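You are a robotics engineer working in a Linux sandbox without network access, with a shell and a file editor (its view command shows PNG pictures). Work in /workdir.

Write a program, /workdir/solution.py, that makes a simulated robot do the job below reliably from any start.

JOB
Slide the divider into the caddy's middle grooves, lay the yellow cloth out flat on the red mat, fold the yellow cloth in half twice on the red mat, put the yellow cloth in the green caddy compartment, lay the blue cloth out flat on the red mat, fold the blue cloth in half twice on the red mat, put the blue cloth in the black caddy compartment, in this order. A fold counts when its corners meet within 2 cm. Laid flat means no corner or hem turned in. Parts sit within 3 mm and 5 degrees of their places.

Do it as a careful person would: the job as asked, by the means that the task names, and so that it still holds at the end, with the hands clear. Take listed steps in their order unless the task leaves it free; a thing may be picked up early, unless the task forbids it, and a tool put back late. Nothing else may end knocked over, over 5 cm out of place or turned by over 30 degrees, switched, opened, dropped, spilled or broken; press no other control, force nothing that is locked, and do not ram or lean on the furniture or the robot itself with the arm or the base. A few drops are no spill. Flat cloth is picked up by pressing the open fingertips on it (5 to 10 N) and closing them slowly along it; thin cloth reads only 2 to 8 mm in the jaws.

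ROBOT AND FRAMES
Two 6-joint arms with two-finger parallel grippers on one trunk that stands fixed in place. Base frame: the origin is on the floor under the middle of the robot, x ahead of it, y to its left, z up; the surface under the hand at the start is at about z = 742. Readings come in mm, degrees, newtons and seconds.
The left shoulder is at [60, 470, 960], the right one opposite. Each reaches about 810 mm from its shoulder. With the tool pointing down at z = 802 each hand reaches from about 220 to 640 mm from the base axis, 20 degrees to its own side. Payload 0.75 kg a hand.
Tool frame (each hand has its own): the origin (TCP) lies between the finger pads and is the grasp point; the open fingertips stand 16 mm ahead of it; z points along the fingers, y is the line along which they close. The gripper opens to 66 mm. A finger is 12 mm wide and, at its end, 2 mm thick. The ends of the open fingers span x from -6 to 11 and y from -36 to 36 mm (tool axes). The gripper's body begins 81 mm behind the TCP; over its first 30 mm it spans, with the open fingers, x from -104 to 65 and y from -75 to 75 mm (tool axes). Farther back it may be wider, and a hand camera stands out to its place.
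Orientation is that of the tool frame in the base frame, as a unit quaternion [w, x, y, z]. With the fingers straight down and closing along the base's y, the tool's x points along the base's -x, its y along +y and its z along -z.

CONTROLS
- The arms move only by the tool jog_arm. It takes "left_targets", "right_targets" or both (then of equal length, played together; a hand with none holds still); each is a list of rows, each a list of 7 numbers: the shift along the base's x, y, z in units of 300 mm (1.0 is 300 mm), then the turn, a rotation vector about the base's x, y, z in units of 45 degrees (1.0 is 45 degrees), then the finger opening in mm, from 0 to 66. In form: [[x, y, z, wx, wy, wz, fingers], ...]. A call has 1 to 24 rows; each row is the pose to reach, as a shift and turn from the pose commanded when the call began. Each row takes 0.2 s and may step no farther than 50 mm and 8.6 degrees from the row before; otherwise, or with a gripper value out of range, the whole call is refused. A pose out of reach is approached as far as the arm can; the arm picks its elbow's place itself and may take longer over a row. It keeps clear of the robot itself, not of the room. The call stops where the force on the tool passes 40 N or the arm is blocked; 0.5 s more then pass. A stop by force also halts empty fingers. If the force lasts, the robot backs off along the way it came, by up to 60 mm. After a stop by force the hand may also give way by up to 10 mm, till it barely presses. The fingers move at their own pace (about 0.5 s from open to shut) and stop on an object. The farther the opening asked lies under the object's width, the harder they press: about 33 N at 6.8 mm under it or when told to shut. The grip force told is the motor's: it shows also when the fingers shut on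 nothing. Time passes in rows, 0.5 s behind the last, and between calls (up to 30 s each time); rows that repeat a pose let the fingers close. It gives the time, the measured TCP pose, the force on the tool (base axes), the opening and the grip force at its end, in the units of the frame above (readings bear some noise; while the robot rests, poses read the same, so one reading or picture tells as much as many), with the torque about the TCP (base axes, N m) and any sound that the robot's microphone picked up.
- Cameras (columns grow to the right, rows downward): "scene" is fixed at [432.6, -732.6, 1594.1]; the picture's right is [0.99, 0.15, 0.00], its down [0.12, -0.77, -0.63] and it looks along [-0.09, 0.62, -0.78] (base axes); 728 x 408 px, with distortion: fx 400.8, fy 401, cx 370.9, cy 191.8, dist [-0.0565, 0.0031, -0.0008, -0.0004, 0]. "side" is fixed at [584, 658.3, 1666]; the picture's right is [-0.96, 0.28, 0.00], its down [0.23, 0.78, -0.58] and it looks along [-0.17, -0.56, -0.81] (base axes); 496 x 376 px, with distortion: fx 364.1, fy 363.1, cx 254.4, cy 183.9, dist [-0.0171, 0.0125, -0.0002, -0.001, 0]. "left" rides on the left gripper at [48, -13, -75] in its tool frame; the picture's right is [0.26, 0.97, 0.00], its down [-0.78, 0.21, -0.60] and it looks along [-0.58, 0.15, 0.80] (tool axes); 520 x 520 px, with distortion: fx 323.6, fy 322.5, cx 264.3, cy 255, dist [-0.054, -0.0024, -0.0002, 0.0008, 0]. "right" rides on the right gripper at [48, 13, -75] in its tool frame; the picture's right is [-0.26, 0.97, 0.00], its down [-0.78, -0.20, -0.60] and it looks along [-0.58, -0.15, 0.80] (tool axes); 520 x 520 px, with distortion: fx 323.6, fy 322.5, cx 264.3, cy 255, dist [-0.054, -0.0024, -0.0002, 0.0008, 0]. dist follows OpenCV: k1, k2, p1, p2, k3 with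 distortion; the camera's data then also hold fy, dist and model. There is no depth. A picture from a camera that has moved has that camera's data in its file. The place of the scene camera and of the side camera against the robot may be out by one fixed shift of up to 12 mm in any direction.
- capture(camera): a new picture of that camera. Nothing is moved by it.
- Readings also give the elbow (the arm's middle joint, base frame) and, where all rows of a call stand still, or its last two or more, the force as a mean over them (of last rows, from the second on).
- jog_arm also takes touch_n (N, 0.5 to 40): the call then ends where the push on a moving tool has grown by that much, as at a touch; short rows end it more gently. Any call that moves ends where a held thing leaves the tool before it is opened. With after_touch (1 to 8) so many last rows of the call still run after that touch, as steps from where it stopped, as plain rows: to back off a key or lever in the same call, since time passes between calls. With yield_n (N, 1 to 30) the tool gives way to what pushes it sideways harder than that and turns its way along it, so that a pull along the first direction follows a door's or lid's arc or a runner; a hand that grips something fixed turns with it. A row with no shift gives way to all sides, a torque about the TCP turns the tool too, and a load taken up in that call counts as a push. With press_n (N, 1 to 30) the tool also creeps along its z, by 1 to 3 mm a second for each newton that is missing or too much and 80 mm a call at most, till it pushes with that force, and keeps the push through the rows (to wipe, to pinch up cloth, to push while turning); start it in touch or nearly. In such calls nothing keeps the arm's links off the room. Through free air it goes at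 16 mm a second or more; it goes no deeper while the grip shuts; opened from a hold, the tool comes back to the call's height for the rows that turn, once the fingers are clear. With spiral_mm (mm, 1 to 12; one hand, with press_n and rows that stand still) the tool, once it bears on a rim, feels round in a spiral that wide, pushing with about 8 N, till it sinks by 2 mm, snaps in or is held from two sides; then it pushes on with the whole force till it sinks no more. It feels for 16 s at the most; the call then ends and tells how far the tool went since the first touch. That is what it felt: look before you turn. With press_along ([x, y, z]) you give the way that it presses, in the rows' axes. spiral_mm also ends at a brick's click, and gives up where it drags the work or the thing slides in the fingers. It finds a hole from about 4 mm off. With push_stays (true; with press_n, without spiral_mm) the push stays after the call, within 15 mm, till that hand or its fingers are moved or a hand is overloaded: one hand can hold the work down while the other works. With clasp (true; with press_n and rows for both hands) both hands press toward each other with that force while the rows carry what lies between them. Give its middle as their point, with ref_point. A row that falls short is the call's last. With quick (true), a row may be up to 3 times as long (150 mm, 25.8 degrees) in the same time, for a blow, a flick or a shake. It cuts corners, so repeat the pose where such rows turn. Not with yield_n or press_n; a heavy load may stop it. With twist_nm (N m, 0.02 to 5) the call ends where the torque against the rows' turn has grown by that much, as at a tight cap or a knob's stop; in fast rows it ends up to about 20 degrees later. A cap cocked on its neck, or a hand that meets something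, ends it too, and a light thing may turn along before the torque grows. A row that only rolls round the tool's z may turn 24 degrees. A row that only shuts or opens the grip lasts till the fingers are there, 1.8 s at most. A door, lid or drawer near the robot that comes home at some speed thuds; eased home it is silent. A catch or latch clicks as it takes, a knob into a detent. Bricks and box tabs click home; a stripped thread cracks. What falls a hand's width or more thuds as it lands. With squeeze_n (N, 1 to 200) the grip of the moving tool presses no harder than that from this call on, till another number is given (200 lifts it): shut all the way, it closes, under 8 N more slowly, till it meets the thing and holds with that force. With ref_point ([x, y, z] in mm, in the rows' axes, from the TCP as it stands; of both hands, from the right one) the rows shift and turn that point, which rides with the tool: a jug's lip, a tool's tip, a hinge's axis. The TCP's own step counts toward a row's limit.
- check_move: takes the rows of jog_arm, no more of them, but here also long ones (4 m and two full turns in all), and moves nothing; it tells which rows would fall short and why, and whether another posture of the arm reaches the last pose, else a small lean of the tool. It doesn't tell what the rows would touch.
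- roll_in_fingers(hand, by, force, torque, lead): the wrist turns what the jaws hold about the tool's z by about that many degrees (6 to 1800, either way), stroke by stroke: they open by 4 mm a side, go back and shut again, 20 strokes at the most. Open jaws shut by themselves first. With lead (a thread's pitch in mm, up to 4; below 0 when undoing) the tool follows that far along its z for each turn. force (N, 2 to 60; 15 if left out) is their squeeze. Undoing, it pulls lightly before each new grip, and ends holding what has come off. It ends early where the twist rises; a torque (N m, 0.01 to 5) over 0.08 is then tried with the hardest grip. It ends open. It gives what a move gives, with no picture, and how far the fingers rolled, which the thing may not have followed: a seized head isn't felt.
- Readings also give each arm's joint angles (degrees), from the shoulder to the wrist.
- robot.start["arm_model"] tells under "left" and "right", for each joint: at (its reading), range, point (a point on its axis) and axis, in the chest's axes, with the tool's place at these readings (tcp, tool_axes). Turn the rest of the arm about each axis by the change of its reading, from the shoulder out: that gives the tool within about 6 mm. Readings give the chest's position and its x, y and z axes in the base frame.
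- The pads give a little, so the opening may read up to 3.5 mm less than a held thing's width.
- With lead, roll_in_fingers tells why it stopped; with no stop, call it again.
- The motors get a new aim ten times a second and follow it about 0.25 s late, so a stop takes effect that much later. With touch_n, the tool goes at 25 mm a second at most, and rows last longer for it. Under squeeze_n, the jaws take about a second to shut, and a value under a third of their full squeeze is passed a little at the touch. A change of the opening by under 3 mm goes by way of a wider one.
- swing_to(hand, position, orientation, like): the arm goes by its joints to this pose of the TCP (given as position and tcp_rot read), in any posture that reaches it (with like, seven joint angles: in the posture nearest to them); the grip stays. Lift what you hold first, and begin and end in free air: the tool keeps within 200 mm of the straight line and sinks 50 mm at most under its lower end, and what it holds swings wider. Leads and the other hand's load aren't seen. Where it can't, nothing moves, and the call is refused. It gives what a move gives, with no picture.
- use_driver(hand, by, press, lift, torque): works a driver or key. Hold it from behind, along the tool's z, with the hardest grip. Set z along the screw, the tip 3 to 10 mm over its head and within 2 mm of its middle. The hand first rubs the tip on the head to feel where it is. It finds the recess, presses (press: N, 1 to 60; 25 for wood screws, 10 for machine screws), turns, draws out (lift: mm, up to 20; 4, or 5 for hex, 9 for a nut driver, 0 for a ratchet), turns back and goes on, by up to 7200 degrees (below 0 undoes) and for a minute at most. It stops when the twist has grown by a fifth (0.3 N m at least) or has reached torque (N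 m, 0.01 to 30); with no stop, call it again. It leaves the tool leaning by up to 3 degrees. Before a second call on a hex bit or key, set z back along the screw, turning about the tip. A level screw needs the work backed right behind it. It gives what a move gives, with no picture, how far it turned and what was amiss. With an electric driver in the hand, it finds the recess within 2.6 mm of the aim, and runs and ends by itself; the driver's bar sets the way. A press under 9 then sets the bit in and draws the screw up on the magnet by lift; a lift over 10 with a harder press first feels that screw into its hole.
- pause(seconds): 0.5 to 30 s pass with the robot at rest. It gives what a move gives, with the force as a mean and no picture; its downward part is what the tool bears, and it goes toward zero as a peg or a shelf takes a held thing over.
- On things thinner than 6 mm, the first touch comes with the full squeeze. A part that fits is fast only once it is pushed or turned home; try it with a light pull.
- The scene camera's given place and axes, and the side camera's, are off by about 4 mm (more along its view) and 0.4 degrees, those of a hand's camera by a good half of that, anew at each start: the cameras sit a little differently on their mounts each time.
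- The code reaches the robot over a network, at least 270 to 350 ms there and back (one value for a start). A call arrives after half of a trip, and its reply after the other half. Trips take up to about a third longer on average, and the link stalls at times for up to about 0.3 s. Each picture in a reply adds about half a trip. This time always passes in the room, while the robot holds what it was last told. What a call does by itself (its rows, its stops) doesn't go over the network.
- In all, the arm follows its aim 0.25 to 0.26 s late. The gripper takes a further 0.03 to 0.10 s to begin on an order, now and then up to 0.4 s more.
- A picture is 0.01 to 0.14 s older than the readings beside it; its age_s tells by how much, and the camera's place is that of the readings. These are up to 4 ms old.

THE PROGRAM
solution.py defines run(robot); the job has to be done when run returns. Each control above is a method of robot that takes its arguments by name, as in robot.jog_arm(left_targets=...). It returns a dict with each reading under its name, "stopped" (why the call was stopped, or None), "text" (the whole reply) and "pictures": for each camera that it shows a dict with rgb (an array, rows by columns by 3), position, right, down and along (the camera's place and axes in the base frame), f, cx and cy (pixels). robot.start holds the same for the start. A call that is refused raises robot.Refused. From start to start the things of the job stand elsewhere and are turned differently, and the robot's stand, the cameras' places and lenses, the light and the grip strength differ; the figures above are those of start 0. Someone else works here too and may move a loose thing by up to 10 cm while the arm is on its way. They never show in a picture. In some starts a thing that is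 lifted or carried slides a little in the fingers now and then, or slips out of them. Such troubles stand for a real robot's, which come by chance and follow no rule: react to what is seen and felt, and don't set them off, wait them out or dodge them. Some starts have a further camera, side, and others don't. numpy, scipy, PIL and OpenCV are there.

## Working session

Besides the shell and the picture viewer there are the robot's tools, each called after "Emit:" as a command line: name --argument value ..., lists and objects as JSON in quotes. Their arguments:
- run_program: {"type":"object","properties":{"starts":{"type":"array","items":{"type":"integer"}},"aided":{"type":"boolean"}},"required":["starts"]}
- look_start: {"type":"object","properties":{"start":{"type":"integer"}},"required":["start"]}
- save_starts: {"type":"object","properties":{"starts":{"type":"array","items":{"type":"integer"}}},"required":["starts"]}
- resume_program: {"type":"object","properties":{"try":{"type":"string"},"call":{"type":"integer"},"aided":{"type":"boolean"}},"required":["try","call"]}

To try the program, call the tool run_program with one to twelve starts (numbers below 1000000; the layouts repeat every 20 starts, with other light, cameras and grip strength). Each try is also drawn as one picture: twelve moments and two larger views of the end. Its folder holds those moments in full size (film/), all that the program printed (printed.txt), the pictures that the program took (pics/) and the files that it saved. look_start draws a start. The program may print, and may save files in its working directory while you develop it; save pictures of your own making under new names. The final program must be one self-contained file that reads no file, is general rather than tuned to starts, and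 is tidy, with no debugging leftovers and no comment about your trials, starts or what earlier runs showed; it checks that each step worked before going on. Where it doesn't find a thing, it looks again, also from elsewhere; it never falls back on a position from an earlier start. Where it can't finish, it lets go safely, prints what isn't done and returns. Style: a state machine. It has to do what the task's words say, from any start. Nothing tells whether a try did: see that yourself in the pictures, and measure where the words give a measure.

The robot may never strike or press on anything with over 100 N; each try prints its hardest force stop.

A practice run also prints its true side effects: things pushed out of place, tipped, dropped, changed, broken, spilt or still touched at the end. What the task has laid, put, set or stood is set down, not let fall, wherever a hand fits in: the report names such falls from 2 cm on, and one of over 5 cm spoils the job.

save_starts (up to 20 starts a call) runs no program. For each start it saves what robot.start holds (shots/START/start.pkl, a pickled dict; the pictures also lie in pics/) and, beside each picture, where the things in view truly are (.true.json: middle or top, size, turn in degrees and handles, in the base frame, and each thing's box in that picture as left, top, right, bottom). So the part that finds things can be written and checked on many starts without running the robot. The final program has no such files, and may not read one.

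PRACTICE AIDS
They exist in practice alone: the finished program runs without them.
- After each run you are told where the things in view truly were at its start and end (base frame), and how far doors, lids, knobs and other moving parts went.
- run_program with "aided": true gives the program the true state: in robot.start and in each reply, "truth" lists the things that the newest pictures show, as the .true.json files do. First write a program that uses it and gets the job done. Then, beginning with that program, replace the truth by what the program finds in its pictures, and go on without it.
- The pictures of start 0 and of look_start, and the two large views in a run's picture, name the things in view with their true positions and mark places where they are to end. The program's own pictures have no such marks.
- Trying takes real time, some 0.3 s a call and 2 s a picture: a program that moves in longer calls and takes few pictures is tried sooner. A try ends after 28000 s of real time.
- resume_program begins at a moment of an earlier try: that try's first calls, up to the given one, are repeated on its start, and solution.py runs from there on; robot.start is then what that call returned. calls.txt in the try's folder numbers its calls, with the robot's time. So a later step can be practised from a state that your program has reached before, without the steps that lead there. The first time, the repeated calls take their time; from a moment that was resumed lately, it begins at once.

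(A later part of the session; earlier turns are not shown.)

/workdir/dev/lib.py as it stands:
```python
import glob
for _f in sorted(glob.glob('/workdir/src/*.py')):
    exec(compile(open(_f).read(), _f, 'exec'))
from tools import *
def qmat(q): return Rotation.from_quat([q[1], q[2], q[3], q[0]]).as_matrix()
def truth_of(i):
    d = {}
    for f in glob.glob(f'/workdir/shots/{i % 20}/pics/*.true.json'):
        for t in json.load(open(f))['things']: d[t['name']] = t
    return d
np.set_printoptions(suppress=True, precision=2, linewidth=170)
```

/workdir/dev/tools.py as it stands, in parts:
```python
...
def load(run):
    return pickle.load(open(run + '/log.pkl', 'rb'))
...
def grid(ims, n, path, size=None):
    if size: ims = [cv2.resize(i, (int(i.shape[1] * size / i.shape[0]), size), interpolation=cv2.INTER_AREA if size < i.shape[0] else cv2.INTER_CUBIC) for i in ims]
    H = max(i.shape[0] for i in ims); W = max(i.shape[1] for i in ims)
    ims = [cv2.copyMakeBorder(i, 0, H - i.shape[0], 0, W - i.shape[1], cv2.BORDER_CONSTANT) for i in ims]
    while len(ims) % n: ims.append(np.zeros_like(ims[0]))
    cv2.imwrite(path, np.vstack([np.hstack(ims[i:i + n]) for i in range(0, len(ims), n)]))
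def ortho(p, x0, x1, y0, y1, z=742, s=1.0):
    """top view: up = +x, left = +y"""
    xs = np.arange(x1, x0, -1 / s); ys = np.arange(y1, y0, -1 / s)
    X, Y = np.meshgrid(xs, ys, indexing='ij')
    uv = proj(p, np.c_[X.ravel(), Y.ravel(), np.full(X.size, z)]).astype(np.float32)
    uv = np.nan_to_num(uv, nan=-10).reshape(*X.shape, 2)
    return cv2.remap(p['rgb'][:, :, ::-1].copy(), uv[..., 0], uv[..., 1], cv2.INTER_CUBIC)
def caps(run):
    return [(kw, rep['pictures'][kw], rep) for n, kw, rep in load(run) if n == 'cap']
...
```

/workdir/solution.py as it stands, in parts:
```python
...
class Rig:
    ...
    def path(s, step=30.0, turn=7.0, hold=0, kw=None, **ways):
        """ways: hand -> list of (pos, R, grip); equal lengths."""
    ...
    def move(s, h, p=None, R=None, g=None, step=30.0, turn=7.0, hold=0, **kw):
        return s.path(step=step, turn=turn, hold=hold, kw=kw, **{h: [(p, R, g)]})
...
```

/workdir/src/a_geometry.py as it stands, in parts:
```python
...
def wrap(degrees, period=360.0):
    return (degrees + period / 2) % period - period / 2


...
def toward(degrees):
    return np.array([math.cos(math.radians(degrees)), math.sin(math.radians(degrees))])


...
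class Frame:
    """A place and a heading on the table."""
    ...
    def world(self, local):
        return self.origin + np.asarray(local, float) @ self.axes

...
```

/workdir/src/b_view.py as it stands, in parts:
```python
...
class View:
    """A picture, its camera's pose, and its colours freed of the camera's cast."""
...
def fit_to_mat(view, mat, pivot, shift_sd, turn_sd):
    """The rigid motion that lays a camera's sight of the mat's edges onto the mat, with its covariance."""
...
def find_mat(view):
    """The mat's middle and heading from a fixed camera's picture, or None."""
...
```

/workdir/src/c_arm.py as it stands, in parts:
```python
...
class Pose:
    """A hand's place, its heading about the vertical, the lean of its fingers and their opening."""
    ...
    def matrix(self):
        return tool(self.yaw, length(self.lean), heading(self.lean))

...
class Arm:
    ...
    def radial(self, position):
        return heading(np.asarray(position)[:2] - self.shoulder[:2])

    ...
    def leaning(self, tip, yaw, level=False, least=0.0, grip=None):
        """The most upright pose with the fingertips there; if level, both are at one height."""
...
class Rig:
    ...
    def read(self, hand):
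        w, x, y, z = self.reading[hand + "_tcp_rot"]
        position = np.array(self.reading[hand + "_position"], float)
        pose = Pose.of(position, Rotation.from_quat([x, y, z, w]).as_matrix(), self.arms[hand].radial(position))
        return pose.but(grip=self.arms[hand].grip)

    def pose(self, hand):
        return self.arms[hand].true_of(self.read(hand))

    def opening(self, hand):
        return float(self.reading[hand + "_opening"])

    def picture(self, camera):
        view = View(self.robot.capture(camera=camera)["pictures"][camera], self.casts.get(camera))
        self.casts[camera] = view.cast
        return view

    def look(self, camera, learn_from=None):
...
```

View /workdir/pics/o.png

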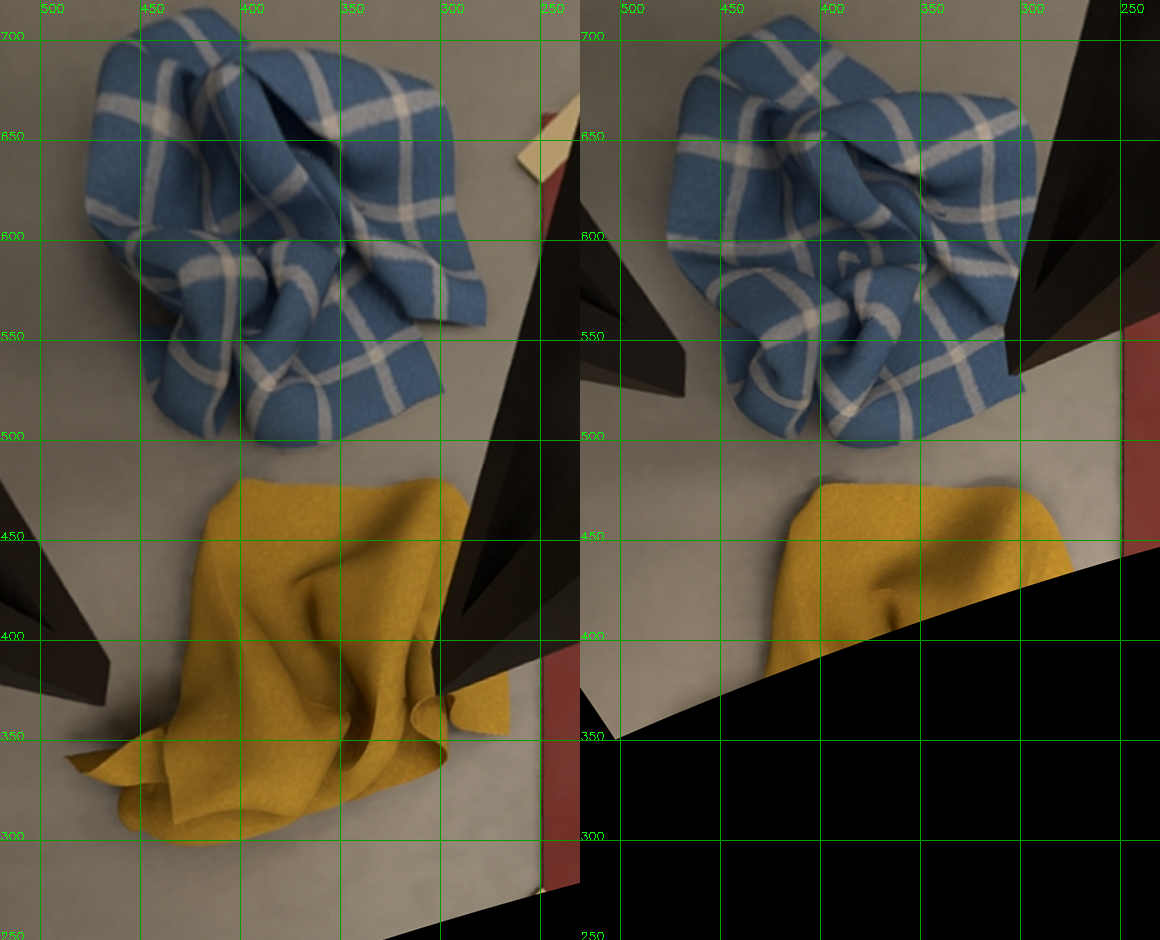

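```bash
cd /workdir && cat > dev/hook.py <<'EOF'


# ---- development hooks
import pickle, time, traceback, os, json, glob
np.set_printoptions(suppress=True, precision=1, linewidth=170)
class Logged:
    def __init__(s, robot):
        s._r = robot; s.start = robot.start; s.Refused = robot.Refused; s.log = []; s.n = 0; s.t0 = time.time(); s.last = robot.start; s.tag = ''
    def __getattr__(s, name):
        f = getattr(s._r, name)
        def call(**kw):
            t = time.time()
            rep = f(**kw); s.n += 1
            if name == 'capture':
                s.log.append(('cap', kw['camera'], dict(rep, reading=s.last, tag=s.tag, n=s.n)))
            else:
                if 'clock' in rep: s.last = rep
                s.log.append((name, kw, dict(rep, tag=s.tag, n=s.n, real=time.time() - t)))
            return rep
        return call
def say(rig, tag, *more):
    r = rig.reading; rig.robot.tag = tag
    with open('trace.txt', 'a') as f:
        print('#%d %s t=%.1f real=%.0f' % (rig.robot.n, tag, r['clock'], time.time() - rig.robot.t0), (r['stopped'] or '')[:70],
              *['| %s tip%s yaw%.0f lean%s F%s o%.1f g%.0f' % (h[0], rig.pose(h).tip, rig.pose(h).yaw, rig.pose(h).lean, np.array(r[h + '_contact_force']), r[h + '_opening'], r[h + '_gripper_force']) for h in HANDS], *more, file=f)
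_look = Rig.look
def _logged_look(self, camera, *a, **k):
    v = _look(self, camera, *a, **k)
    p = self.robot.log[-1][2]['pictures'][camera]
    p['raw'] = {k: p[k] for k in ('position', 'right', 'down', 'along')}
    p['position'] = v.position; p['right'], p['down'], p['along'] = v.axes; p['cast'] = v.cast
    return v
Rig.look = _logged_look
def start_number(robot):
    return int(os.getcwd().split('start')[-1].split('_')[0])
def checkpoint(rig, name, **extra):
    pickle.dump(dict(arms={h: a.__dict__ for h, a in rig.arms.items()}, fixed=rig.fixed, casts=rig.casts, n=rig.robot.n, **extra), open('cp_%s.pkl' % name, 'wb'))
    say(rig, 'CHECKPOINT ' + name)
def restore(robot, path):
    d = pickle.load(open(path, 'rb'))
    rig = Rig.__new__(Rig); rig.robot = robot; rig.reading = robot.start; rig.fixed = d['fixed']; rig.casts = d['casts']; rig.arms = {}
    for h in HANDS:
        rig.arms[h] = Arm.__new__(Arm); rig.arms[h].__dict__.update(d['arms'][h])
    robot.n = d['n']
    return rig, d
def run(robot):
    robot = Logged(robot)
    try:
        experiment(robot)
    except Exception:
        traceback.print_exc(file=open('trace.txt', 'a')); print(traceback.format_exc()[-600:])
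    finally:
        pickle.dump(robot.log, open('log.pkl', 'wb'))
EOF
cat > dev/build.sh <<'EOF'
#!/bin/bash
# build.sh [experiment.py ...]: concatenates src (and the hooks with an experiment) into solution.py
cd /workdir
if [ -n "$1" ]; then cat src/*.py dev/hook.py "$@" > solution.py; else cat src/*.py > solution.py; fi
python3 -m py_compile solution.py && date
EOF
chmod +x dev/build.sh
cat > dev/common.py <<'EOF'

def survey_pose(mat, hand):
    s = SIDE[hand]
    return Pose(at(mat.world([-110, 200 * s]), 1080), -62 * s, grip=OPEN)

def calibrate(robot):
    rig = Rig(robot)
    mats = [m for m in (find_mat(View(robot.start['pictures'][c])) for c in rig.fixed) if m is not None]
    mat = Frame(np.mean([m.origin for m in mats], axis=0), np.mean([m.yaw for m in mats]))
    for x, y, z, yaw, lean in ((-150, 170, 900, -35, 0), (-40, 200, 880, -70, 24), (170, 210, 900, -135, 0), (50, 220, 960, -105, 0)):
        rig.move({h: rig.arms[h].leaning(at(mat.world([x, y * SIDE[h]]), z), yaw * SIDE[h], least=lean, grip=OPEN) for h in HANDS})
        for h in HANDS: rig.look(h, mat)
    rig.move({h: survey_pose(mat, h) for h in HANDS})
    for h in HANDS: rig.look(h, mat)
    for c in rig.fixed:
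        v = rig.picture(c); f = fit_to_mat(v, mat, v.position, 12.0, 0.5)
        if f is not None: rig.fixed[c] = f[0]
    say(rig, 'calibrated', mat.origin, rig.arms['left'].errors, rig.arms['right'].errors, rig.fixed)
    return rig, mat

def pinch_yaw(arm, xy, closing, prefer=None):
    prefer = arm.radial(xy) if prefer is None else prefer
    return prefer + wrap(closing + 90 - prefer, 180)

def close_rows(rig, hands, style, force=6):
    rows = {}
    for h in hands:
        now = rig.read(h)
        ops = [now.grip] + list(np.linspace(now.grip, 0, int(now.grip // 6) + 1)[1:])
        if style == 2: ops = [now.grip, now.grip, 0, 0]
        rows[h] = [now.but(grip=float(o), by=now.matrix[:, 0] * (0.6 * (k % 2) if style == 1 else 0)) for k, o in enumerate(ops)]
    return rig.jog(rows, press_n=force, **({'squeeze_n': 40} if style == 2 else {}))
EOF
cat > dev/e5.py <<'EOF'

def experiment(robot):
    k = start_number(robot) % 20
    rig, mat = calibrate(robot)
    L = rig.arms['left']
    colour = 'yellow' if k % 2 == 0 else 'blue'
    true = np.array([t for t in robot.start['truth'] if t['name'] == 'red mat'][0]['top'][:2])
    corner, inward = ((-98, 216), 42) if colour == 'yellow' else ((107, 227), 48)
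    corner = mat.world(corner)
    op, inside = [(36, 4), (44, 8), (36, -3)][(k // 2) % 3]
    style = [0, 1, 2, 1, 2, 0][k // 2 % 6]
    spin = [0, 90, -90, 0, 90, -90][k // 2 % 6]
    say(rig, 'variant', colour, op, inside, style, spin)
    xy = corner + toward(inward) * (op / 2 + inside)
    yaw = pinch_yaw(L, xy, inward)
    down = L.leaning(at(xy, TABLE_Z + 1), yaw, level=True, grip=op)
    rig.move({'left': down.but(by=[0, 0, 75])}); say(rig, 'high')
    rig.move({'left': down.but(by=[0, 0, 25])}, step=25); say(rig, 'low'); rig.look('left')
    rig.move({'left': down.but(by=[0, 0, 2])}, step=12); say(rig, 'down'); rig.look('left')
    close_rows(rig, ['left'], style); say(rig, 'closed'); rig.look('left')
    rig.move({'left': down.but(by=[0, 0, 60], grip=0)}, step=25); say(rig, 'lifted'); rig.look('left')
    checkpoint(rig, 'lifted', mat=mat.__dict__)
    if rig.opening('left') < 0.4: return
    S = mat.world([20, -60]); E = mat.world([-110, 260 if colour == 'yellow' else 170])
    top = L.leaning(at(S, 1200), L.radial(S) + spin, grip=0)
    eye = Pose(at(mat.world([-60, -330]), 1000), 75, 30 * toward(75), OPEN)
    rig.move({'left': [L.leaning(at(xy, 1000), yaw, grip=0), L.leaning(at((xy + S) / 2, 1200), yaw, grip=0), top], 'right': eye}, step=36, rest=3); say(rig, 'hanging')
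    rig.look('right'); rig.look('scene'); rig.look('side')
    checkpoint(rig, 'hanging', mat=mat.__dict__)
    way = [L.leaning(at(S + (E - S) * f, z), top.yaw + (L.radial(E) - L.radial(S)) * f, grip=0) for f, z in ((0.1, 1130), (0.4, 980), (0.75, 830), (0.92, 765), (1, 752))]
    rig.move({'left': way, 'right': survey_pose(mat, 'right')}, step=36); say(rig, 'laid')
    rig.look('right'); rig.look('scene'); rig.look('side')
    checkpoint(rig, 'laid', mat=mat.__dict__)
EOF
dev/build.sh dev/common.py dev/e5.py
cat > dev/fake.py <<'EOF'
"""A kinematic stand-in that only checks the calls' form."""
import pickle, sys, os, numpy as np
from scipy.spatial.transform import Rotation as Rt
class Refused(Exception): pass
class Fake:
    Refused = Refused
    def __init__(s, i):
        import json, glob
        s.start = pickle.load(open(f'/workdir/shots/{i}/start.pkl', 'rb'))
        s.start['truth'] = json.load(open(f'/workdir/shots/{i}/pics/000_scene.true.json'))['things']
        s.r = {k: v for k, v in s.start.items() if k not in ('pictures', 'arm_model')}
    def capture(s, camera): return dict(pictures={camera: dict(s.start['pictures'][camera])}, stopped=None)
    def jog_arm(s, **kw):
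        r = dict(s.r); ns = set()
        for h in ('left', 'right'):
            if h + '_targets' not in kw: continue
            T = np.array(kw[h + '_targets']); ns.add(len(T)); assert 1 <= len(T) <= 24
            P = np.vstack([np.zeros(3), T[:, :3] * 300]); R = Rt.from_rotvec(np.vstack([np.zeros(3), T[:, 3:6] * 45]), degrees=True)
            assert np.linalg.norm(np.diff(P, axis=0), axis=1).max() <= 50, 'step'
            assert np.degrees((R[1:] * R[:-1].inv()).magnitude()).max() <= 8.6, np.degrees((R[1:] * R[:-1].inv()).magnitude())
            r[h + '_position'] = list(np.array(r[h + '_position']) + P[-1]); w, x, y, z = r[h + '_tcp_rot']
            x, y, z, w = (R[-1] * Rt.from_quat([x, y, z, w])).as_quat(); r[h + '_tcp_rot'] = [w, x, y, z]; r[h + '_opening'] = max(T[-1, 6], 1.3)
        assert len(ns) == 1
        r['clock'] += 0.85 + 0.2 * ns.pop(); s.r = r
        return r
if __name__ == '__main__':
    for i in map(int, sys.argv[1:]):
        d = f'/tmp/fake_start{i}'; os.makedirs(d, exist_ok=True); os.chdir(d)
        if os.path.exists('trace.txt'): os.remove('trace.txt')
        g = {'__name__': 'solution'}; exec(compile(open('/workdir/solution.py').read(), '/workdir/solution.py', 'exec'), g); g['run'](Fake(i))
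        print(i, open('trace.txt').read().splitlines()[-1][:150])
EOF
python3 dev/fake.py 0 1 2 3 4 5 6 7 8 9 10 11; cut -c1-150 /tmp/fake_start2/trace.txt
```

```text
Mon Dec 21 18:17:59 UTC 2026
0 #34 CHECKPOINT laid t=29.0 real=2  | l tip[342.1 297.8 751.8] yaw-31 lean[0.  0.1] F[-0.1 -1.   0.3] o1.3 g0 | r tip[ 342.8 -164.3 1063.9] yaw62 lean[
1 #34 CHECKPOINT laid t=29.6 real=2  | l tip[285.8 181.7 751.7] yaw-52 lean[0.1 0.1] F[ 0.3 -0.4 -0.7] o1.3 g0 | r tip[ 283.1 -191.  1064. ] yaw62 lean[
2 #35 CHECKPOINT laid t=31.5 real=2  | l tip[277.7 261.1 752. ] yaw46 lean[0. 0.] F[-0.1  0.3 -1. ] o1.3 g0 | r tip[ 278.2 -201.1 1064. ] yaw62 lean[-0.
3 #35 CHECKPOINT laid t=31.6 real=2  | l tip[297.3 178.2 751. ] yaw39 lean[-0.2 -0.2] F[ 0.6 -0.8 -0.3] o1.3 g0 | r tip[ 297.9 -192.3 1064. ] yaw62 lean
4 #35 CHECKPOINT laid t=30.9 real=2  | l tip[345.8 306.6 752. ] yaw-120 lean[0. 0.] F[-0.2  0.5  0.1] o1.3 g0 | r tip[ 344.1 -155.7 1062.3] yaw62 lean[0
5 #35 CHECKPOINT laid t=31.6 real=2  | l tip[273.8 162.1 752. ] yaw-145 lean[ 0. -0.] F[-0.8  0.  -0.1] o1.3 g0 | r tip[ 273.2 -209.3 1063.9] yaw62 lean
6 #34 CHECKPOINT laid t=29.0 real=2  | l tip[295.5 251.3 752. ] yaw-43 lean[0. 0.] F[ 0.3 -1.   0.2] o1.3 g0 | r tip[ 295.1 -210.7 1063.8] yaw62 lean[ 0
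7 #34 CHECKPOINT laid t=29.6 real=2  | l tip[284.9 174.1 752. ] yaw-53 lean[0. 0.] F[ 0.3 -0.1 -0.2] o1.3 g0 | r tip[ 282.4 -196.2 1064. ] yaw62 lean[ 0
8 #35 CHECKPOINT laid t=30.8 real=2  | l tip[284.7 253.6 751.6] yaw46 lean[0.2 0.1] F[-1.1 -0.6 -1.1] o1.3 g0 | r tip[ 285.6 -209.2 1064. ] yaw62 lean[ 
9 #35 CHECKPOINT laid t=31.0 real=2  | l tip[295.5 164.1 751.7] yaw38 lean[-0. -0.] F[ 0.4 -0.2  0.6] o1.3 g0 | r tip[ 295.2 -207.1 1063.9] yaw62 lean[0
10 #35 CHECKPOINT laid t=31.9 real=2  | l tip[294.7 263.2 752. ] yaw-131 lean[0.1 0. ] F[0.2 0.7 0.2] o1.3 g0 | r tip[ 295.4 -199.7 1063.9] yaw62 lean[ 0
11 #35 CHECKPOINT laid t=32.2 real=2  | l tip[333.5 208.6 751.7] yaw-134 lean[-0. -0.] F[0.3 0.7 0.3] o1.3 g0 | r tip[ 330.4 -163.5 1064. ] yaw62 lean[0.
#17 calibrated t=10.7 real=2  | l tip[ 277.7  203.3 1063. ] yaw-62 lean[ 0.1 -0.1] F[-0.1  0.3 -1. ] o66.0 g0 | r tip[ 278.2 -201.2 1064. ] yaw62 lean
#17 variant t=10.7 real=2  | l tip[ 277.7  203.3 1063. ] yaw-62 lean[ 0.1 -0.1] F[-0.1  0.3 -1. ] o66.0 g0 | r tip[ 278.2 -201.2 1064. ] yaw62 lean[-0
#18 high t=12.7 real=2  | l tip[312.1 237.2 816. ] yaw-48 lean[0. 0.] F[-0.1  0.3 -1. ] o44.0 g0 | r tip[ 278.2 -201.2 1064. ] yaw62 lean[-0.  0.] F[ 
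#19 low t=14.2 real=2  | l tip[312.1 237.2 766. ] yaw-48 lean[0. 0.] F[-0.1  0.3 -1. ] o44.0 g0 | r tip[ 278.2 -201.2 1064. ] yaw62 lean[-0.  0.] F[ 0
#21 down t=15.4 real=2  | l tip[312.1 237.2 743. ] yaw-48 lean[0. 0.] F[-0.1  0.3 -1. ] o44.0 g0 | r tip[ 278.2 -201.2 1064. ] yaw62 lean[-0.  0.] F[ 
#23 closed t=17.9 real=2  | l tip[311.7 237.6 743. ] yaw-48 lean[0. 0.] F[-0.1  0.3 -1. ] o1.3 g0 | r tip[ 278.2 -201.2 1064. ] yaw62 lean[-0.  0.] F[
#25 lifted t=19.3 real=2  | l tip[312.1 237.2 801. ] yaw-48 lean[0. 0.] F[-0.1  0.3 -1. ] o1.3 g0 | r tip[ 278.2 -201.2 1064. ] yaw62 lean[-0.  0.] F[
#26 CHECKPOINT lifted t=19.3 real=2  | l tip[312.1 237.2 801. ] yaw-48 lean[0. 0.] F[-0.1  0.3 -1. ] o1.3 g0 | r tip[ 278.2 -201.2 1064. ] yaw62 lean[
#28 hanging t=26.6 real=2  | l tip[ 408.9  -58.5 1200. ] yaw33 lean[ 29.7 -45.1] F[-0.1  0.3 -1. ] o1.3 g0 | r tip[ 331.3 -323.1  984.9] yaw75 lean[ 7
#31 CHECKPOINT hanging t=26.6 real=2  | l tip[ 408.9  -58.5 1200. ] yaw33 lean[ 29.7 -45.1] F[-0.1  0.3 -1. ] o1.3 g0 | r tip[ 331.3 -323.1  984.9] ya
#32 laid t=31.5 real=2  | l tip[277.7 261.1 752. ] yaw46 lean[0. 0.] F[-0.1  0.3 -1. ] o1.3 g0 | r tip[ 278.2 -201.1 1064. ] yaw62 lean[-0. -0.] F[ 0.
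#35 CHECKPOINT laid t=31.5 real=2  | l tip[277.7 261.1 752. ] yaw46 lean[0. 0.] F[-0.1  0.3 -1. ] o1.3 g0 | r tip[ 278.2 -201.1 1064. ] yaw62 lean[-0.
```

Emit:
run_program --starts '[0,1,2,3,4,5,6,7,8,9,10,11]' --aided true

```text
start 0: the program ran to its end; ended at 32 s after 26 calls; force stops 0; side effects: none; picture: runs/006_start0/film.png
truly, at the start (base frame, mm): divider middle [337.0, -197.0, 770.0], turned 7.0 degrees; yellow cloth middle [369.0, 370.0, 761.0]; red mat top [450.0, 50.0, 742.0], turned -90.0 degrees; green caddy compartment top [347.0, -355.0, 747.0], turned -90.0 degrees; blue cloth middle [588.0, 385.0, 757.0]; black caddy compartment top [563.0, -355.0, 747.0], turned -90.0 degrees; slotted rest middle [337.0, -197.0, 749.0], turned 7.0 degrees; wooden caddy middle [455.0, -355.0, 761.0], turned -90.0 degrees
truly, at the end (base frame, mm): divider middle [337.0, -197.0, 770.0], turned 7.0 degrees; yellow cloth middle [367.0, 368.0, 759.0]; red mat top [450.0, 50.0, 742.0], turned -90.0 degrees; green caddy compartment top [347.0, -355.0, 747.0], turned -90.0 degrees; blue cloth middle [588.0, 385.0, 757.0]; black caddy compartment top [563.0, -355.0, 747.0], turned -90.0 degrees; slotted rest middle [337.0, -197.0, 749.0], turned 7.0 degrees; wooden caddy middle [455.0, -355.0, 761.0], turned -90.0 degrees

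start 1: the program ran to its end; ended at 29 s after 26 calls; force stops 0; side effects: none; picture: runs/006_start1/film.png
truly, at the start (base frame, mm): divider middle [334.0, -242.0, 770.0], turned 2.0 degrees; yellow cloth middle [319.0, 320.0, 761.0]; red mat top [400.0, 0.0, 742.0], turned -90.0 degrees; green caddy compartment top [297.0, -405.0, 747.0], turned -90.0 degrees; blue cloth middle [538.0, 335.0, 757.0]; black caddy compartment top [513.0, -405.0, 747.0], turned -90.0 degrees; slotted rest middle [334.0, -242.0, 749.0], turned 2.0 degrees
truly, at the end (base frame, mm): divider middle [334.0, -242.0, 770.0], turned 2.0 degrees; yellow cloth middle [319.0, 320.0, 761.0]; red mat top [400.0, 0.0, 742.0], turned -90.0 degrees; green caddy compartment top [297.0, -405.0, 747.0], turned -90.0 degrees; blue cloth middle [538.0, 334.0, 757.0]; black caddy compartment top [513.0, -405.0, 747.0], turned -90.0 degrees; slotted rest middle [334.0, -242.0, 749.0], turned 2.0 degrees; wooden caddy middle [405.0, -405.0, 761.0], turned -90.0 degrees

start 2: the program ran to its end; ended at 46 s after 35 calls; force stops 0; side effects: buffing cloth is still touched; picture: runs/006_start2/film.png
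truly, at the start (base frame, mm): divider middle [328.0, -244.0, 770.0], turned 5.0 degrees; yellow cloth middle [319.0, 320.0, 761.0]; red mat top [400.0, 0.0, 742.0], turned -90.0 degrees; green caddy compartment top [297.0, -405.0, 747.0], turned -90.0 degrees; blue cloth middle [538.0, 335.0, 757.0]; black caddy compartment top [513.0, -405.0, 747.0], turned -90.0 degrees; slotted rest middle [328.0, -244.0, 749.0], turned 5.0 degrees; wooden caddy middle [405.0, -405.0, 761.0], turned -90.0 degrees
truly, at the end (base frame, mm): divider middle [328.0, -244.0, 770.0], turned 5.0 degrees; yellow cloth middle [334.0, 125.0, 755.0]; red mat top [400.0, 0.0, 742.0], turned -90.0 degrees; green caddy compartment top [297.0, -405.0, 747.0], turned -90.0 degrees; blue cloth middle [538.0, 335.0, 757.0]; black caddy compartment top [513.0, -405.0, 747.0], turned -90.0 degrees; slotted rest middle [328.0, -244.0, 749.0], turned 5.0 degrees; wooden caddy middle [405.0, -405.0, 761.0], turned -90.0 degrees

start 3: the program ran to its end; ended at 33 s after 26 calls; force stops 0; side effects: none; picture: runs/006_start3/film.png
truly, at the start (base frame, mm): divider middle [308.0, -247.0, 770.0], turned -6.0 degrees; yellow cloth middle [319.0, 320.0, 761.0]; red mat top [400.0, 0.0, 742.0], turned -90.0 degrees; green caddy compartment top [297.0, -405.0, 747.0], turned -90.0 degrees; blue cloth middle [538.0, 335.0, 757.0]; black caddy compartment top [513.0, -405.0, 747.0], turned -90.0 degrees; slotted rest middle [308.0, -247.0, 749.0], turned -6.0 degrees; wooden caddy middle [405.0, -405.0, 761.0], turned -90.0 degrees
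truly, at the end (base frame, mm): divider middle [308.0, -247.0, 770.0], turned -6.0 degrees; yellow cloth middle [319.0, 320.0, 761.0]; red mat top [400.0, 0.0, 742.0], turned -90.0 degrees; green caddy compartment top [297.0, -405.0, 747.0], turned -90.0 degrees; blue cloth middle [539.0, 336.0, 757.0]; black caddy compartment top [513.0, -405.0, 747.0], turned -90.0 degrees; slotted rest middle [308.0, -247.0, 749.0], turned -6.0 degrees; wooden caddy middle [405.0, -405.0, 761.0], turned -90.0 degrees

start 4: the program ran to its end; ended at 30 s after 26 calls; force stops 0; side effects: none; picture: runs/006_start4/film.png
truly, at the start (base frame, mm): divider middle [459.0, -195.0, 770.0], turned 5.0 degrees; yellow cloth middle [369.0, 370.0, 761.0]; red mat top [450.0, 50.0, 742.0], turned -90.0 degrees; green caddy compartment top [347.0, -355.0, 747.0], turned -90.0 degrees; blue cloth middle [588.0, 385.0, 757.0]; black caddy compartment top [563.0, -355.0, 747.0], turned -90.0 degrees; slotted rest middle [459.0, -195.0, 749.0], turned 5.0 degrees; wooden caddy middle [455.0, -355.0, 761.0], turned -90.0 degrees
truly, at the end (base frame, mm): divider middle [459.0, -195.0, 770.0], turned 5.0 degrees; yellow cloth middle [367.0, 366.0, 759.0]; red mat top [450.0, 50.0, 742.0], turned -90.0 degrees; green caddy compartment top [347.0, -355.0, 747.0], turned -90.0 degrees; blue cloth middle [588.0, 385.0, 757.0]; black caddy compartment top [563.0, -355.0, 747.0], turned -90.0 degrees; slotted rest middle [459.0, -195.0, 749.0], turned 5.0 degrees; wooden caddy middle [455.0, -355.0, 761.0], turned -90.0 degrees

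start 5: the program ran to its end; ended at 31 s after 26 calls; force stops 0; side effects: none; picture: runs/006_start5/film.png
truly, at the start (base frame, mm): divider middle [311.0, -255.0, 770.0], turned 1.0 degrees; yellow cloth middle [319.0, 320.0, 761.0]; red mat top [400.0, 0.0, 742.0], turned -90.0 degrees; green caddy compartment top [297.0, -405.0, 747.0], turned -90.0 degrees; blue cloth middle [538.0, 335.0, 757.0]; black caddy compartment top [513.0, -405.0, 747.0], turned -90.0 degrees; slotted rest middle [311.0, -255.0, 749.0], turned 1.0 degrees
truly, at the end (base frame, mm): divider middle [311.0, -255.0, 770.0], turned 1.0 degrees; yellow cloth middle [319.0, 320.0, 761.0]; red mat top [400.0, 0.0, 742.0], turned -90.0 degrees; green caddy compartment top [297.0, -405.0, 747.0], turned -90.0 degrees; blue cloth middle [538.0, 335.0, 757.0]; black caddy compartment top [513.0, -405.0, 747.0], turned -90.0 degrees; slotted rest middle [311.0, -255.0, 749.0], turned 1.0 degrees; wooden caddy middle [405.0, -405.0, 761.0], turned -90.0 degrees

start 6: the program ran to its end; ended at 30 s after 26 calls; force stops 0; side effects: none; picture: runs/006_start6/film.png
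truly, at the start (base frame, mm): divider middle [385.0, -253.0, 770.0], turned 9.0 degrees; yellow cloth middle [319.0, 320.0, 761.0]; red mat top [400.0, 0.0, 742.0], turned -90.0 degrees; green caddy compartment top [297.0, -405.0, 747.0], turned -90.0 degrees; blue cloth middle [538.0, 335.0, 757.0]; black caddy compartment top [513.0, -405.0, 747.0], turned -90.0 degrees; slotted rest middle [385.0, -253.0, 749.0], turned 9.0 degrees; wooden caddy middle [405.0, -405.0, 761.0], turned -90.0 degrees
truly, at the end (base frame, mm): divider middle [385.0, -253.0, 770.0], turned 9.0 degrees; yellow cloth middle [317.0, 316.0, 759.0]; red mat top [400.0, 0.0, 742.0], turned -90.0 degrees; green caddy compartment top [297.0, -405.0, 747.0], turned -90.0 degrees; blue cloth middle [538.0, 335.0, 757.0]; black caddy compartment top [513.0, -405.0, 747.0], turned -90.0 degrees; slotted rest middle [385.0, -253.0, 749.0], turned 9.0 degrees; wooden caddy middle [405.0, -405.0, 761.0], turned -90.0 degrees

start 7: the program ran to its end; ended at 44 s after 34 calls; force stops 0; side effects: dusting cloth is still touched; picture: runs/006_start7/film.png
truly, at the start (base frame, mm): divider middle [372.0, -252.0, 770.0], turned -2.0 degrees; yellow cloth middle [319.0, 320.0, 761.0]; red mat top [400.0, 0.0, 742.0], turned -90.0 degrees; green caddy compartment top [297.0, -405.0, 747.0], turned -90.0 degrees; blue cloth middle [538.0, 335.0, 757.0]; black caddy compartment top [513.0, -405.0, 747.0], turned -90.0 degrees; slotted rest middle [372.0, -252.0, 749.0], turned -2.0 degrees; wooden caddy middle [405.0, -405.0, 761.0], turned -90.0 degrees
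truly, at the end (base frame, mm): divider middle [372.0, -252.0, 770.0], turned -2.0 degrees; yellow cloth middle [319.0, 320.0, 761.0]; red mat top [400.0, 0.0, 742.0], turned -90.0 degrees; green caddy compartment top [297.0, -405.0, 747.0], turned -90.0 degrees; blue cloth middle [352.0, 45.0, 757.0]; black caddy compartment top [513.0, -405.0, 747.0], turned -90.0 degrees; slotted rest middle [372.0, -252.0, 749.0], turned -2.0 degrees; wooden caddy middle [405.0, -405.0, 761.0], turned -90.0 degrees

start 8: the program ran to its end; ended at 47 s after 35 calls; force stops 0; side effects: buffing cloth is still touched; picture: runs/006_start8/film.png
truly, at the start (base frame, mm): divider middle [326.0, -246.0, 770.0], turned -8.0 degrees; yellow cloth middle [319.0, 320.0, 761.0]; red mat top [400.0, 0.0, 742.0], turned -90.0 degrees; green caddy compartment top [297.0, -405.0, 747.0], turned -90.0 degrees; blue cloth middle [538.0, 335.0, 757.0]; black caddy compartment top [513.0, -405.0, 747.0], turned -90.0 degrees; slotted rest middle [326.0, -246.0, 749.0], turned -8.0 degrees; wooden caddy middle [405.0, -405.0, 761.0], turned -90.0 degrees
truly, at the end (base frame, mm): divider middle [326.0, -246.0, 770.0], turned -8.0 degrees; yellow cloth middle [312.0, 125.0, 756.0]; red mat top [400.0, 0.0, 742.0], turned -90.0 degrees; green caddy compartment top [297.0, -405.0, 747.0], turned -90.0 degrees; blue cloth middle [538.0, 335.0, 757.0]; black caddy compartment top [513.0, -405.0, 747.0], turned -90.0 degrees; slotted rest middle [326.0, -246.0, 749.0], turned -8.0 degrees; wooden caddy middle [405.0, -405.0, 761.0], turned -90.0 degrees

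start 9: the program ran to its end; ended at 47 s after 35 calls; force stops 0; side effects: dusting cloth is still touched; picture: runs/006_start9/film.png
truly, at the start (base frame, mm): divider middle [356.0, -261.0, 770.0], turned 1.0 degrees; yellow cloth middle [319.0, 320.0, 761.0]; red mat top [400.0, 0.0, 742.0], turned -90.0 degrees; green caddy compartment top [297.0, -405.0, 747.0], turned -90.0 degrees; blue cloth middle [538.0, 335.0, 757.0]; black caddy compartment top [513.0, -405.0, 747.0], turned -90.0 degrees; slotted rest middle [356.0, -261.0, 749.0], turned 1.0 degrees; wooden caddy middle [405.0, -405.0, 761.0], turned -90.0 degrees
truly, at the end (base frame, mm): divider middle [356.0, -261.0, 770.0], turned 1.0 degrees; yellow cloth middle [319.0, 320.0, 761.0]; red mat top [400.0, 0.0, 742.0], turned -90.0 degrees; green caddy compartment top [297.0, -405.0, 747.0], turned -90.0 degrees; blue cloth middle [322.0, 59.0, 758.0]; black caddy compartment top [513.0, -405.0, 747.0], turned -90.0 degrees; slotted rest middle [356.0, -261.0, 749.0], turned 1.0 degrees; wooden caddy middle [405.0, -405.0, 761.0], turned -90.0 degrees

start 10: the program ran to its end; ended at 48 s after 35 calls; force stops 0; side effects: buffing cloth is still touched; picture: runs/006_start10/film.png
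truly, at the start (base frame, mm): divider middle [356.0, -254.0, 770.0], turned -8.0 degrees; yellow cloth middle [319.0, 320.0, 761.0]; red mat top [400.0, 0.0, 742.0], turned -90.0 degrees; green caddy compartment top [297.0, -405.0, 747.0], turned -90.0 degrees; blue cloth middle [538.0, 335.0, 757.0]; black caddy compartment top [513.0, -405.0, 747.0], turned -90.0 degrees; slotted rest middle [356.0, -254.0, 749.0], turned -8.0 degrees; wooden caddy middle [405.0, -405.0, 761.0], turned -90.0 degrees
truly, at the end (base frame, mm): divider middle [356.0, -254.0, 770.0], turned -8.0 degrees; yellow cloth middle [341.0, 87.0, 756.0]; red mat top [400.0, 0.0, 742.0], turned -90.0 degrees; green caddy compartment top [297.0, -405.0, 747.0], turned -90.0 degrees; blue cloth middle [538.0, 335.0, 757.0]; black caddy compartment top [513.0, -405.0, 747.0], turned -90.0 degrees; slotted rest middle [356.0, -254.0, 749.0], turned -8.0 degrees; wooden caddy middle [405.0, -405.0, 761.0], turned -90.0 degrees

start 11: the program ran to its end; ended at 37 s after 26 calls; force stops 0; side effects: none; picture: runs/006_start11/film.png
truly, at the start (base frame, mm): divider middle [333.0, -190.0, 770.0], turned 1.0 degrees; yellow cloth middle [369.0, 370.0, 761.0]; red mat top [450.0, 50.0, 742.0], turned -90.0 degrees; green caddy compartment top [347.0, -355.0, 747.0], turned -90.0 degrees; blue cloth middle [588.0, 385.0, 757.0]; black caddy compartment top [563.0, -355.0, 747.0], turned -90.0 degrees; slotted rest middle [333.0, -190.0, 749.0], turned 1.0 degrees; wooden caddy middle [455.0, -355.0, 761.0], turned -90.0 degrees
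truly, at the end (base frame, mm): divider middle [333.0, -190.0, 770.0], turned 1.0 degrees; yellow cloth middle [369.0, 370.0, 761.0]; red mat top [450.0, 50.0, 742.0], turned -90.0 degrees; green caddy compartment top [347.0, -355.0, 747.0], turned -90.0 degrees; blue cloth middle [589.0, 384.0, 757.0]; black caddy compartment top [563.0, -355.0, 747.0], turned -90.0 degrees; slotted rest middle [333.0, -190.0, 749.0], turned 1.0 degrees; wooden caddy middle [455.0, -355.0, 761.0], turned -90.0 degrees
```

```bash
cd /workdir; for i in 0 1 2 3 4 5 6 7 8 9 10 11; do echo "== $i $(grep variant runs/006_start$i/trace.txt | sed 's/.* g[0-9]* //')"; grep -E '^#[0-9]+ (down|closed|lifted|laid)' runs/006_start$i/trace.txt | sed 's/| r.*//'; done
```

```text
== 0 yellow 36 4 0 0
#21 down t=25.0 real=58  | l tip[369.1 270.9 743.4] yaw-47 lean[-0.4  0.1] F[-2.8  1.2  1.5] o36.0 g0 
#23 closed t=29.1 real=77  | l tip[373.8 270.6 742.6] yaw-48 lean[ 0.6 -0.3] F[-3.2  0.5  8.9] o0.1 g23 
#25 lifted t=31.2 real=84  | l tip[366.6 274.1 787.8] yaw-48 lean[-1.4  0.8] F[-0.9  0.8 -4.2] o0.1 g22 
== 1 blue 36 4 0 0
#21 down t=23.9 real=53  | l tip[518.4 253.2 744. ] yaw-42 lean[ 0.  -0.2] F[-5.1  2.4  3. ] o35.7 g0 
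#23 closed t=27.0 real=66  | l tip[522.7 250.7 738.3] yaw-42 lean[ 0.9 -0.6] F[-4.5  1.7  7.9] o0.3 g15 
#25 lifted t=28.9 real=74  | l tip[512.1 256.3 781.8] yaw-42 lean[-1.6  0.6] F[ 7.9 -3.4 -4. ] o0.3 g16 
== 2 yellow 44 8 1 90
#21 down t=23.7 real=53  | l tip[310.8 240.  742.4] yaw-47 lean[-0.6  0.2] F[-3.4  2.1  3.9] o44.1 g0 
#23 closed t=27.4 real=73  | l tip[315.5 238.3 742.1] yaw-48 lean[ 0.2 -0.3] F[-0.2  0.3  7. ] o1.6 g32 
#25 lifted t=29.3 real=84  | l tip[308.5 243.  789.6] yaw-48 lean[-1.3  1. ] F[ 0.3  1.1 -4.2] o1.6 g32 
#32 laid t=44.1 real=156  | l tip[267.1 266.5 771.9] yaw46 lean[ 0.6 -1.2] F[ 2.9 -4.2 -3.1] o1.6 g32 
== 3 blue 44 8 1 90
#21 down t=25.3 real=55  | l tip[536.1 258.6 744.7] yaw-42 lean[ 0.3 -0.1] F[-3.4  1.4  2.6] o44.4 g0 
#23 closed t=30.9 real=81  | l tip[541.2 258.7 740.4] yaw-42 lean[ 1.2 -0.7] F[0.7 0.3 7.8] o0.0 g19 
#25 lifted t=32.8 real=90  | l tip[526.2 266.2 778.8] yaw-42 lean[-2.5  1.2] F[ 1.2 -0.1 -3. ] o0.0 g19 
== 4 yellow 36 -3 2 -90
#21 down t=24.2 real=58  | l tip[371.2 274.8 742.3] yaw-48 lean[ 0.2 -0.1] F[-0.9  0.9  2.3] o35.3 g0 
#23 closed t=27.8 real=77  | l tip[373.3 273.7 742.4] yaw-48 lean[ 0.7 -0.2] F[-1.7  2.1  7.7] o0.2 g18 
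#25 lifted t=29.8 real=86  | l tip[363.4 279.  787.3] yaw-47 lean[-1.5  0.9] F[-0.1 -0.2 -3.8] o0.2 g18 
== 5 blue 36 -3 2 -90
#21 down t=25.3 real=51  | l tip[504.2 228.1 746.7] yaw-42 lean[ 0.8 -0.4] F[-0.3 -0.4  1.7] o36.2 g0 
#23 closed t=28.2 real=62  | l tip[506.5 227.3 741.4] yaw-42 lean[ 1.6 -0.7] F[-4.   1.6 10.7] o0.1 g26 
#25 lifted t=30.3 real=72  | l tip[492.9 234.3 777.1] yaw-42 lean[-2.4  0.9] F[ 0.5 -0.7 -3.6] o0.1 g26 
== 6 yellow 36 4 1 0
#21 down t=24.4 real=53  | l tip[321.7 224.6 741.1] yaw-48 lean[-0.4  0.3] F[-4.2  2.3  3.9] o35.8 g0 
#23 closed t=27.4 real=73  | l tip[325.5 222.9 740.9] yaw-48 lean[ 0.2 -0.3] F[-2.4  2.6  6.7] o0.2 g21 
#25 lifted t=29.4 real=81  | l tip[319.1 229.2 788.6] yaw-47 lean[-1.3  1.3] F[-0.8  0.6 -3.7] o0.2 g21 
== 7 blue 36 4 1 0
#21 down t=23.9 real=50  | l tip[518.9 245.  745.7] yaw-41 lean[ 0.5 -0.7] F[-1.7  0.2  2.1] o35.8 g0 
#23 closed t=28.4 real=67  | l tip[521.9 245.1 742.9] yaw-42 lean[ 1. -1.] F[-3.2  1.1  9.3] o1.2 g26 
#25 lifted t=30.5 real=76  | l tip[509.2 253.2 778.5] yaw-42 lean[-2.2  1. ] F[ 0.7 -0.5 -3.1] o1.2 g25 
#31 laid t=42.8 real=123  | l tip[276.7 178.  757.1] yaw-54 lean[-0. -0.] F[ 3.4 -5.2 -3.8] o1.2 g26 
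== 8 yellow 44 8 2 90
#21 down t=23.9 real=56  | l tip[319.4 230.  742.6] yaw-48 lean[0.1 0.2] F[-4.9  2.8  8. ] o44.7 g0 
#23 closed t=27.4 real=88  | l tip[323.9 229.1 743. ] yaw-48 lean[ 0.8 -0.4] F[-3.1  2.1  8.1] o1.8 g20 
#25 lifted t=29.4 real=105  | l tip[314.7 235.  787.7] yaw-48 lean[-0.9  1.1] F[ 0.8  0.9 -3.8] o1.8 g20 
#32 laid t=44.8 real=186  | l tip[275.2 258.  769.3] yaw46 lean[ 1.  -1.1] F[ 3.  -3.3 -3.5] o1.8 g20 
== 9 blue 44 8 2 90
#21 down t=24.8 real=53  | l tip[533.5 244.7 743.1] yaw-42 lean[ 0.1 -0. ] F[-7.   3.9  1.9] o44.4 g0 
#23 closed t=28.1 real=66  | l tip[538.1 242.2 741.1] yaw-42 lean[ 1.1 -0.3] F[-1.   1.2  8.4] o1.7 g34 
#25 lifted t=30.2 real=75  | l tip[525.4 246.8 779.2] yaw-42 lean[-2.   0.8] F[ 4.  -2.1 -3.1] o1.7 g33 
#32 laid t=45.4 real=140  | l tip[285.8 171.9 768.9] yaw37 lean[ 0.6 -0.9] F[ 3.5 -3.2 -4.7] o1.6 g33 
== 10 yellow 36 -3 0 -90
#21 down t=25.1 real=58  | l tip[317.7 231.9 741.3] yaw-48 lean[-0.2  0. ] F[-0.8  2.5  2.8] o36.2 g0 
#23 closed t=28.7 real=75  | l tip[319.9 229.6 740.9] yaw-48 lean[ 0.2 -0.4] F[-1.7  2.3 10.1] o1.6 g33 
#25 lifted t=30.8 real=87  | l tip[313.  234.1 788.4] yaw-48 lean[-1.3  1.2] F[ 0.   0.8 -3.1] o1.6 g33 
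#32 laid t=46.3 real=155  | l tip[288.2 262.3 757.9] yaw-132 lean[ 0.1 -0.6] F[ 2.3 -4.2 -3.4] o1.5 g33 
== 11 blue 36 -3 0 -90
#21 down t=24.7 real=50  | l tip[564.7 275.  746.3] yaw-42 lean[ 0.6 -0.3] F[-0.4  0.5  2.6] o35.2 g0 
#23 closed t=34.5 real=87  | l tip[567.6 273.5 741.9] yaw-42 lean[ 1.3 -0.4] F[0.  0.1 7.2] o0.1 g22 
#25 lifted t=36.7 real=96 stopped in row 3 (left hand): the held thing left the tool; the comman | l tip[556.3 277.9 762.1] yaw-42 lean[-1.3  0.4] F[-4.9  2.4  2.1] o0.1 g22 
```

```bash
cd /workdir/dev; python3 -c "
from lib import *
ims=[]
for r in range(12):
    C=[c for c in caps(f'../runs/006_start{r}') if c[2]['tag'] in ('down','closed','lifted')]
    for c in C:
        im=c[1]['rgb'][70:290,150:370,::-1].copy(); cv2.putText(im,f'{r} {c[2][\"tag\"]}',(3,15),0,.5,(0,255,0),1); ims.append(im)
grid(ims,6,'../pics/o.png',240)
"
```

```text
(no output)
```

View /workdir/pics/o.png

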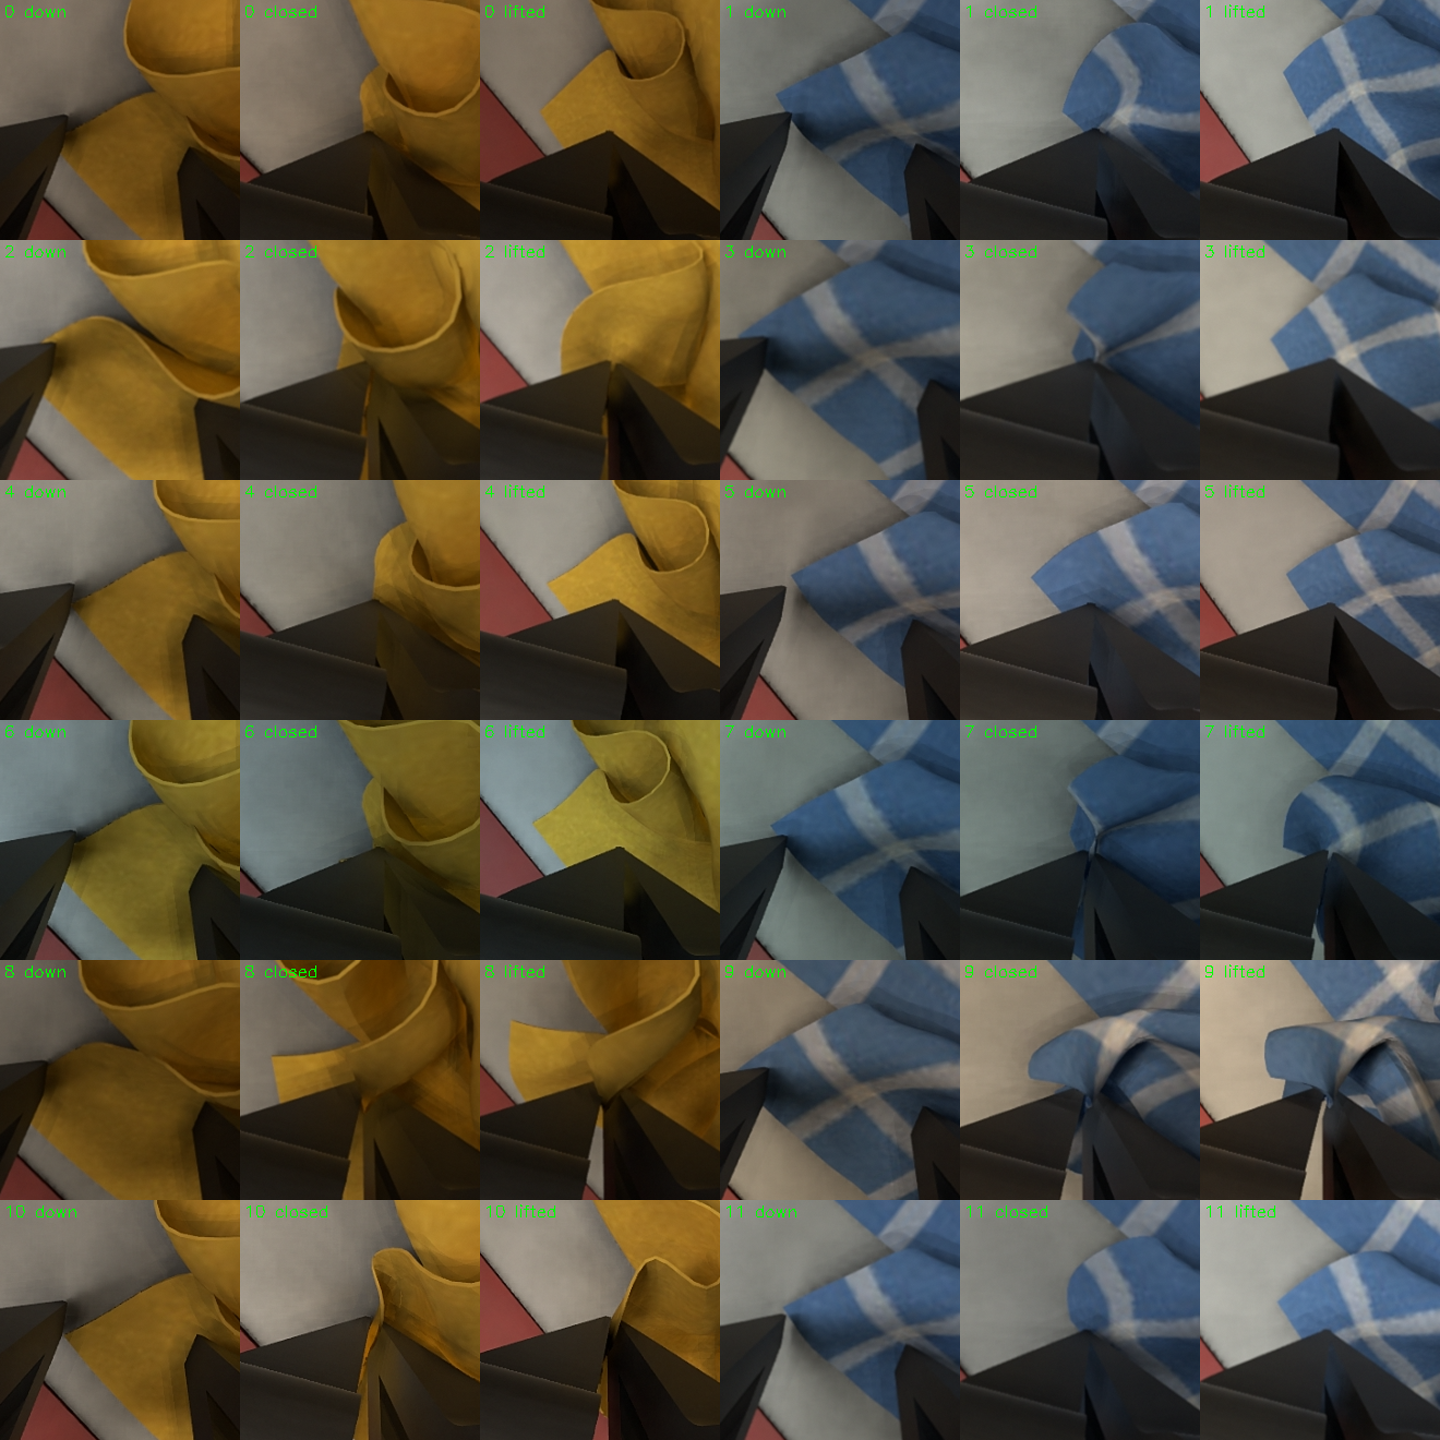

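```bash
cd /workdir/dev; python3 -c "
from lib import *
ims=[]
for r in (2,8,10,7,9):
    C=[c for c in caps(f'../runs/006_start{r}') if c[2]['tag'] in ('hanging','laid')]
    im=C[0][1]['rgb'][::-1,::-1,::-1].copy(); cv2.putText(im,f'{r}',(3,25),0,1,(0,255,0),2); ims.append(im)
    for c in C[3:6]: ims.append(ortho(c[1],150,650,-200,300,744,1.04))
grid(ims,4,'../pics/o.png',330)
"
```

```text
(no output)
```

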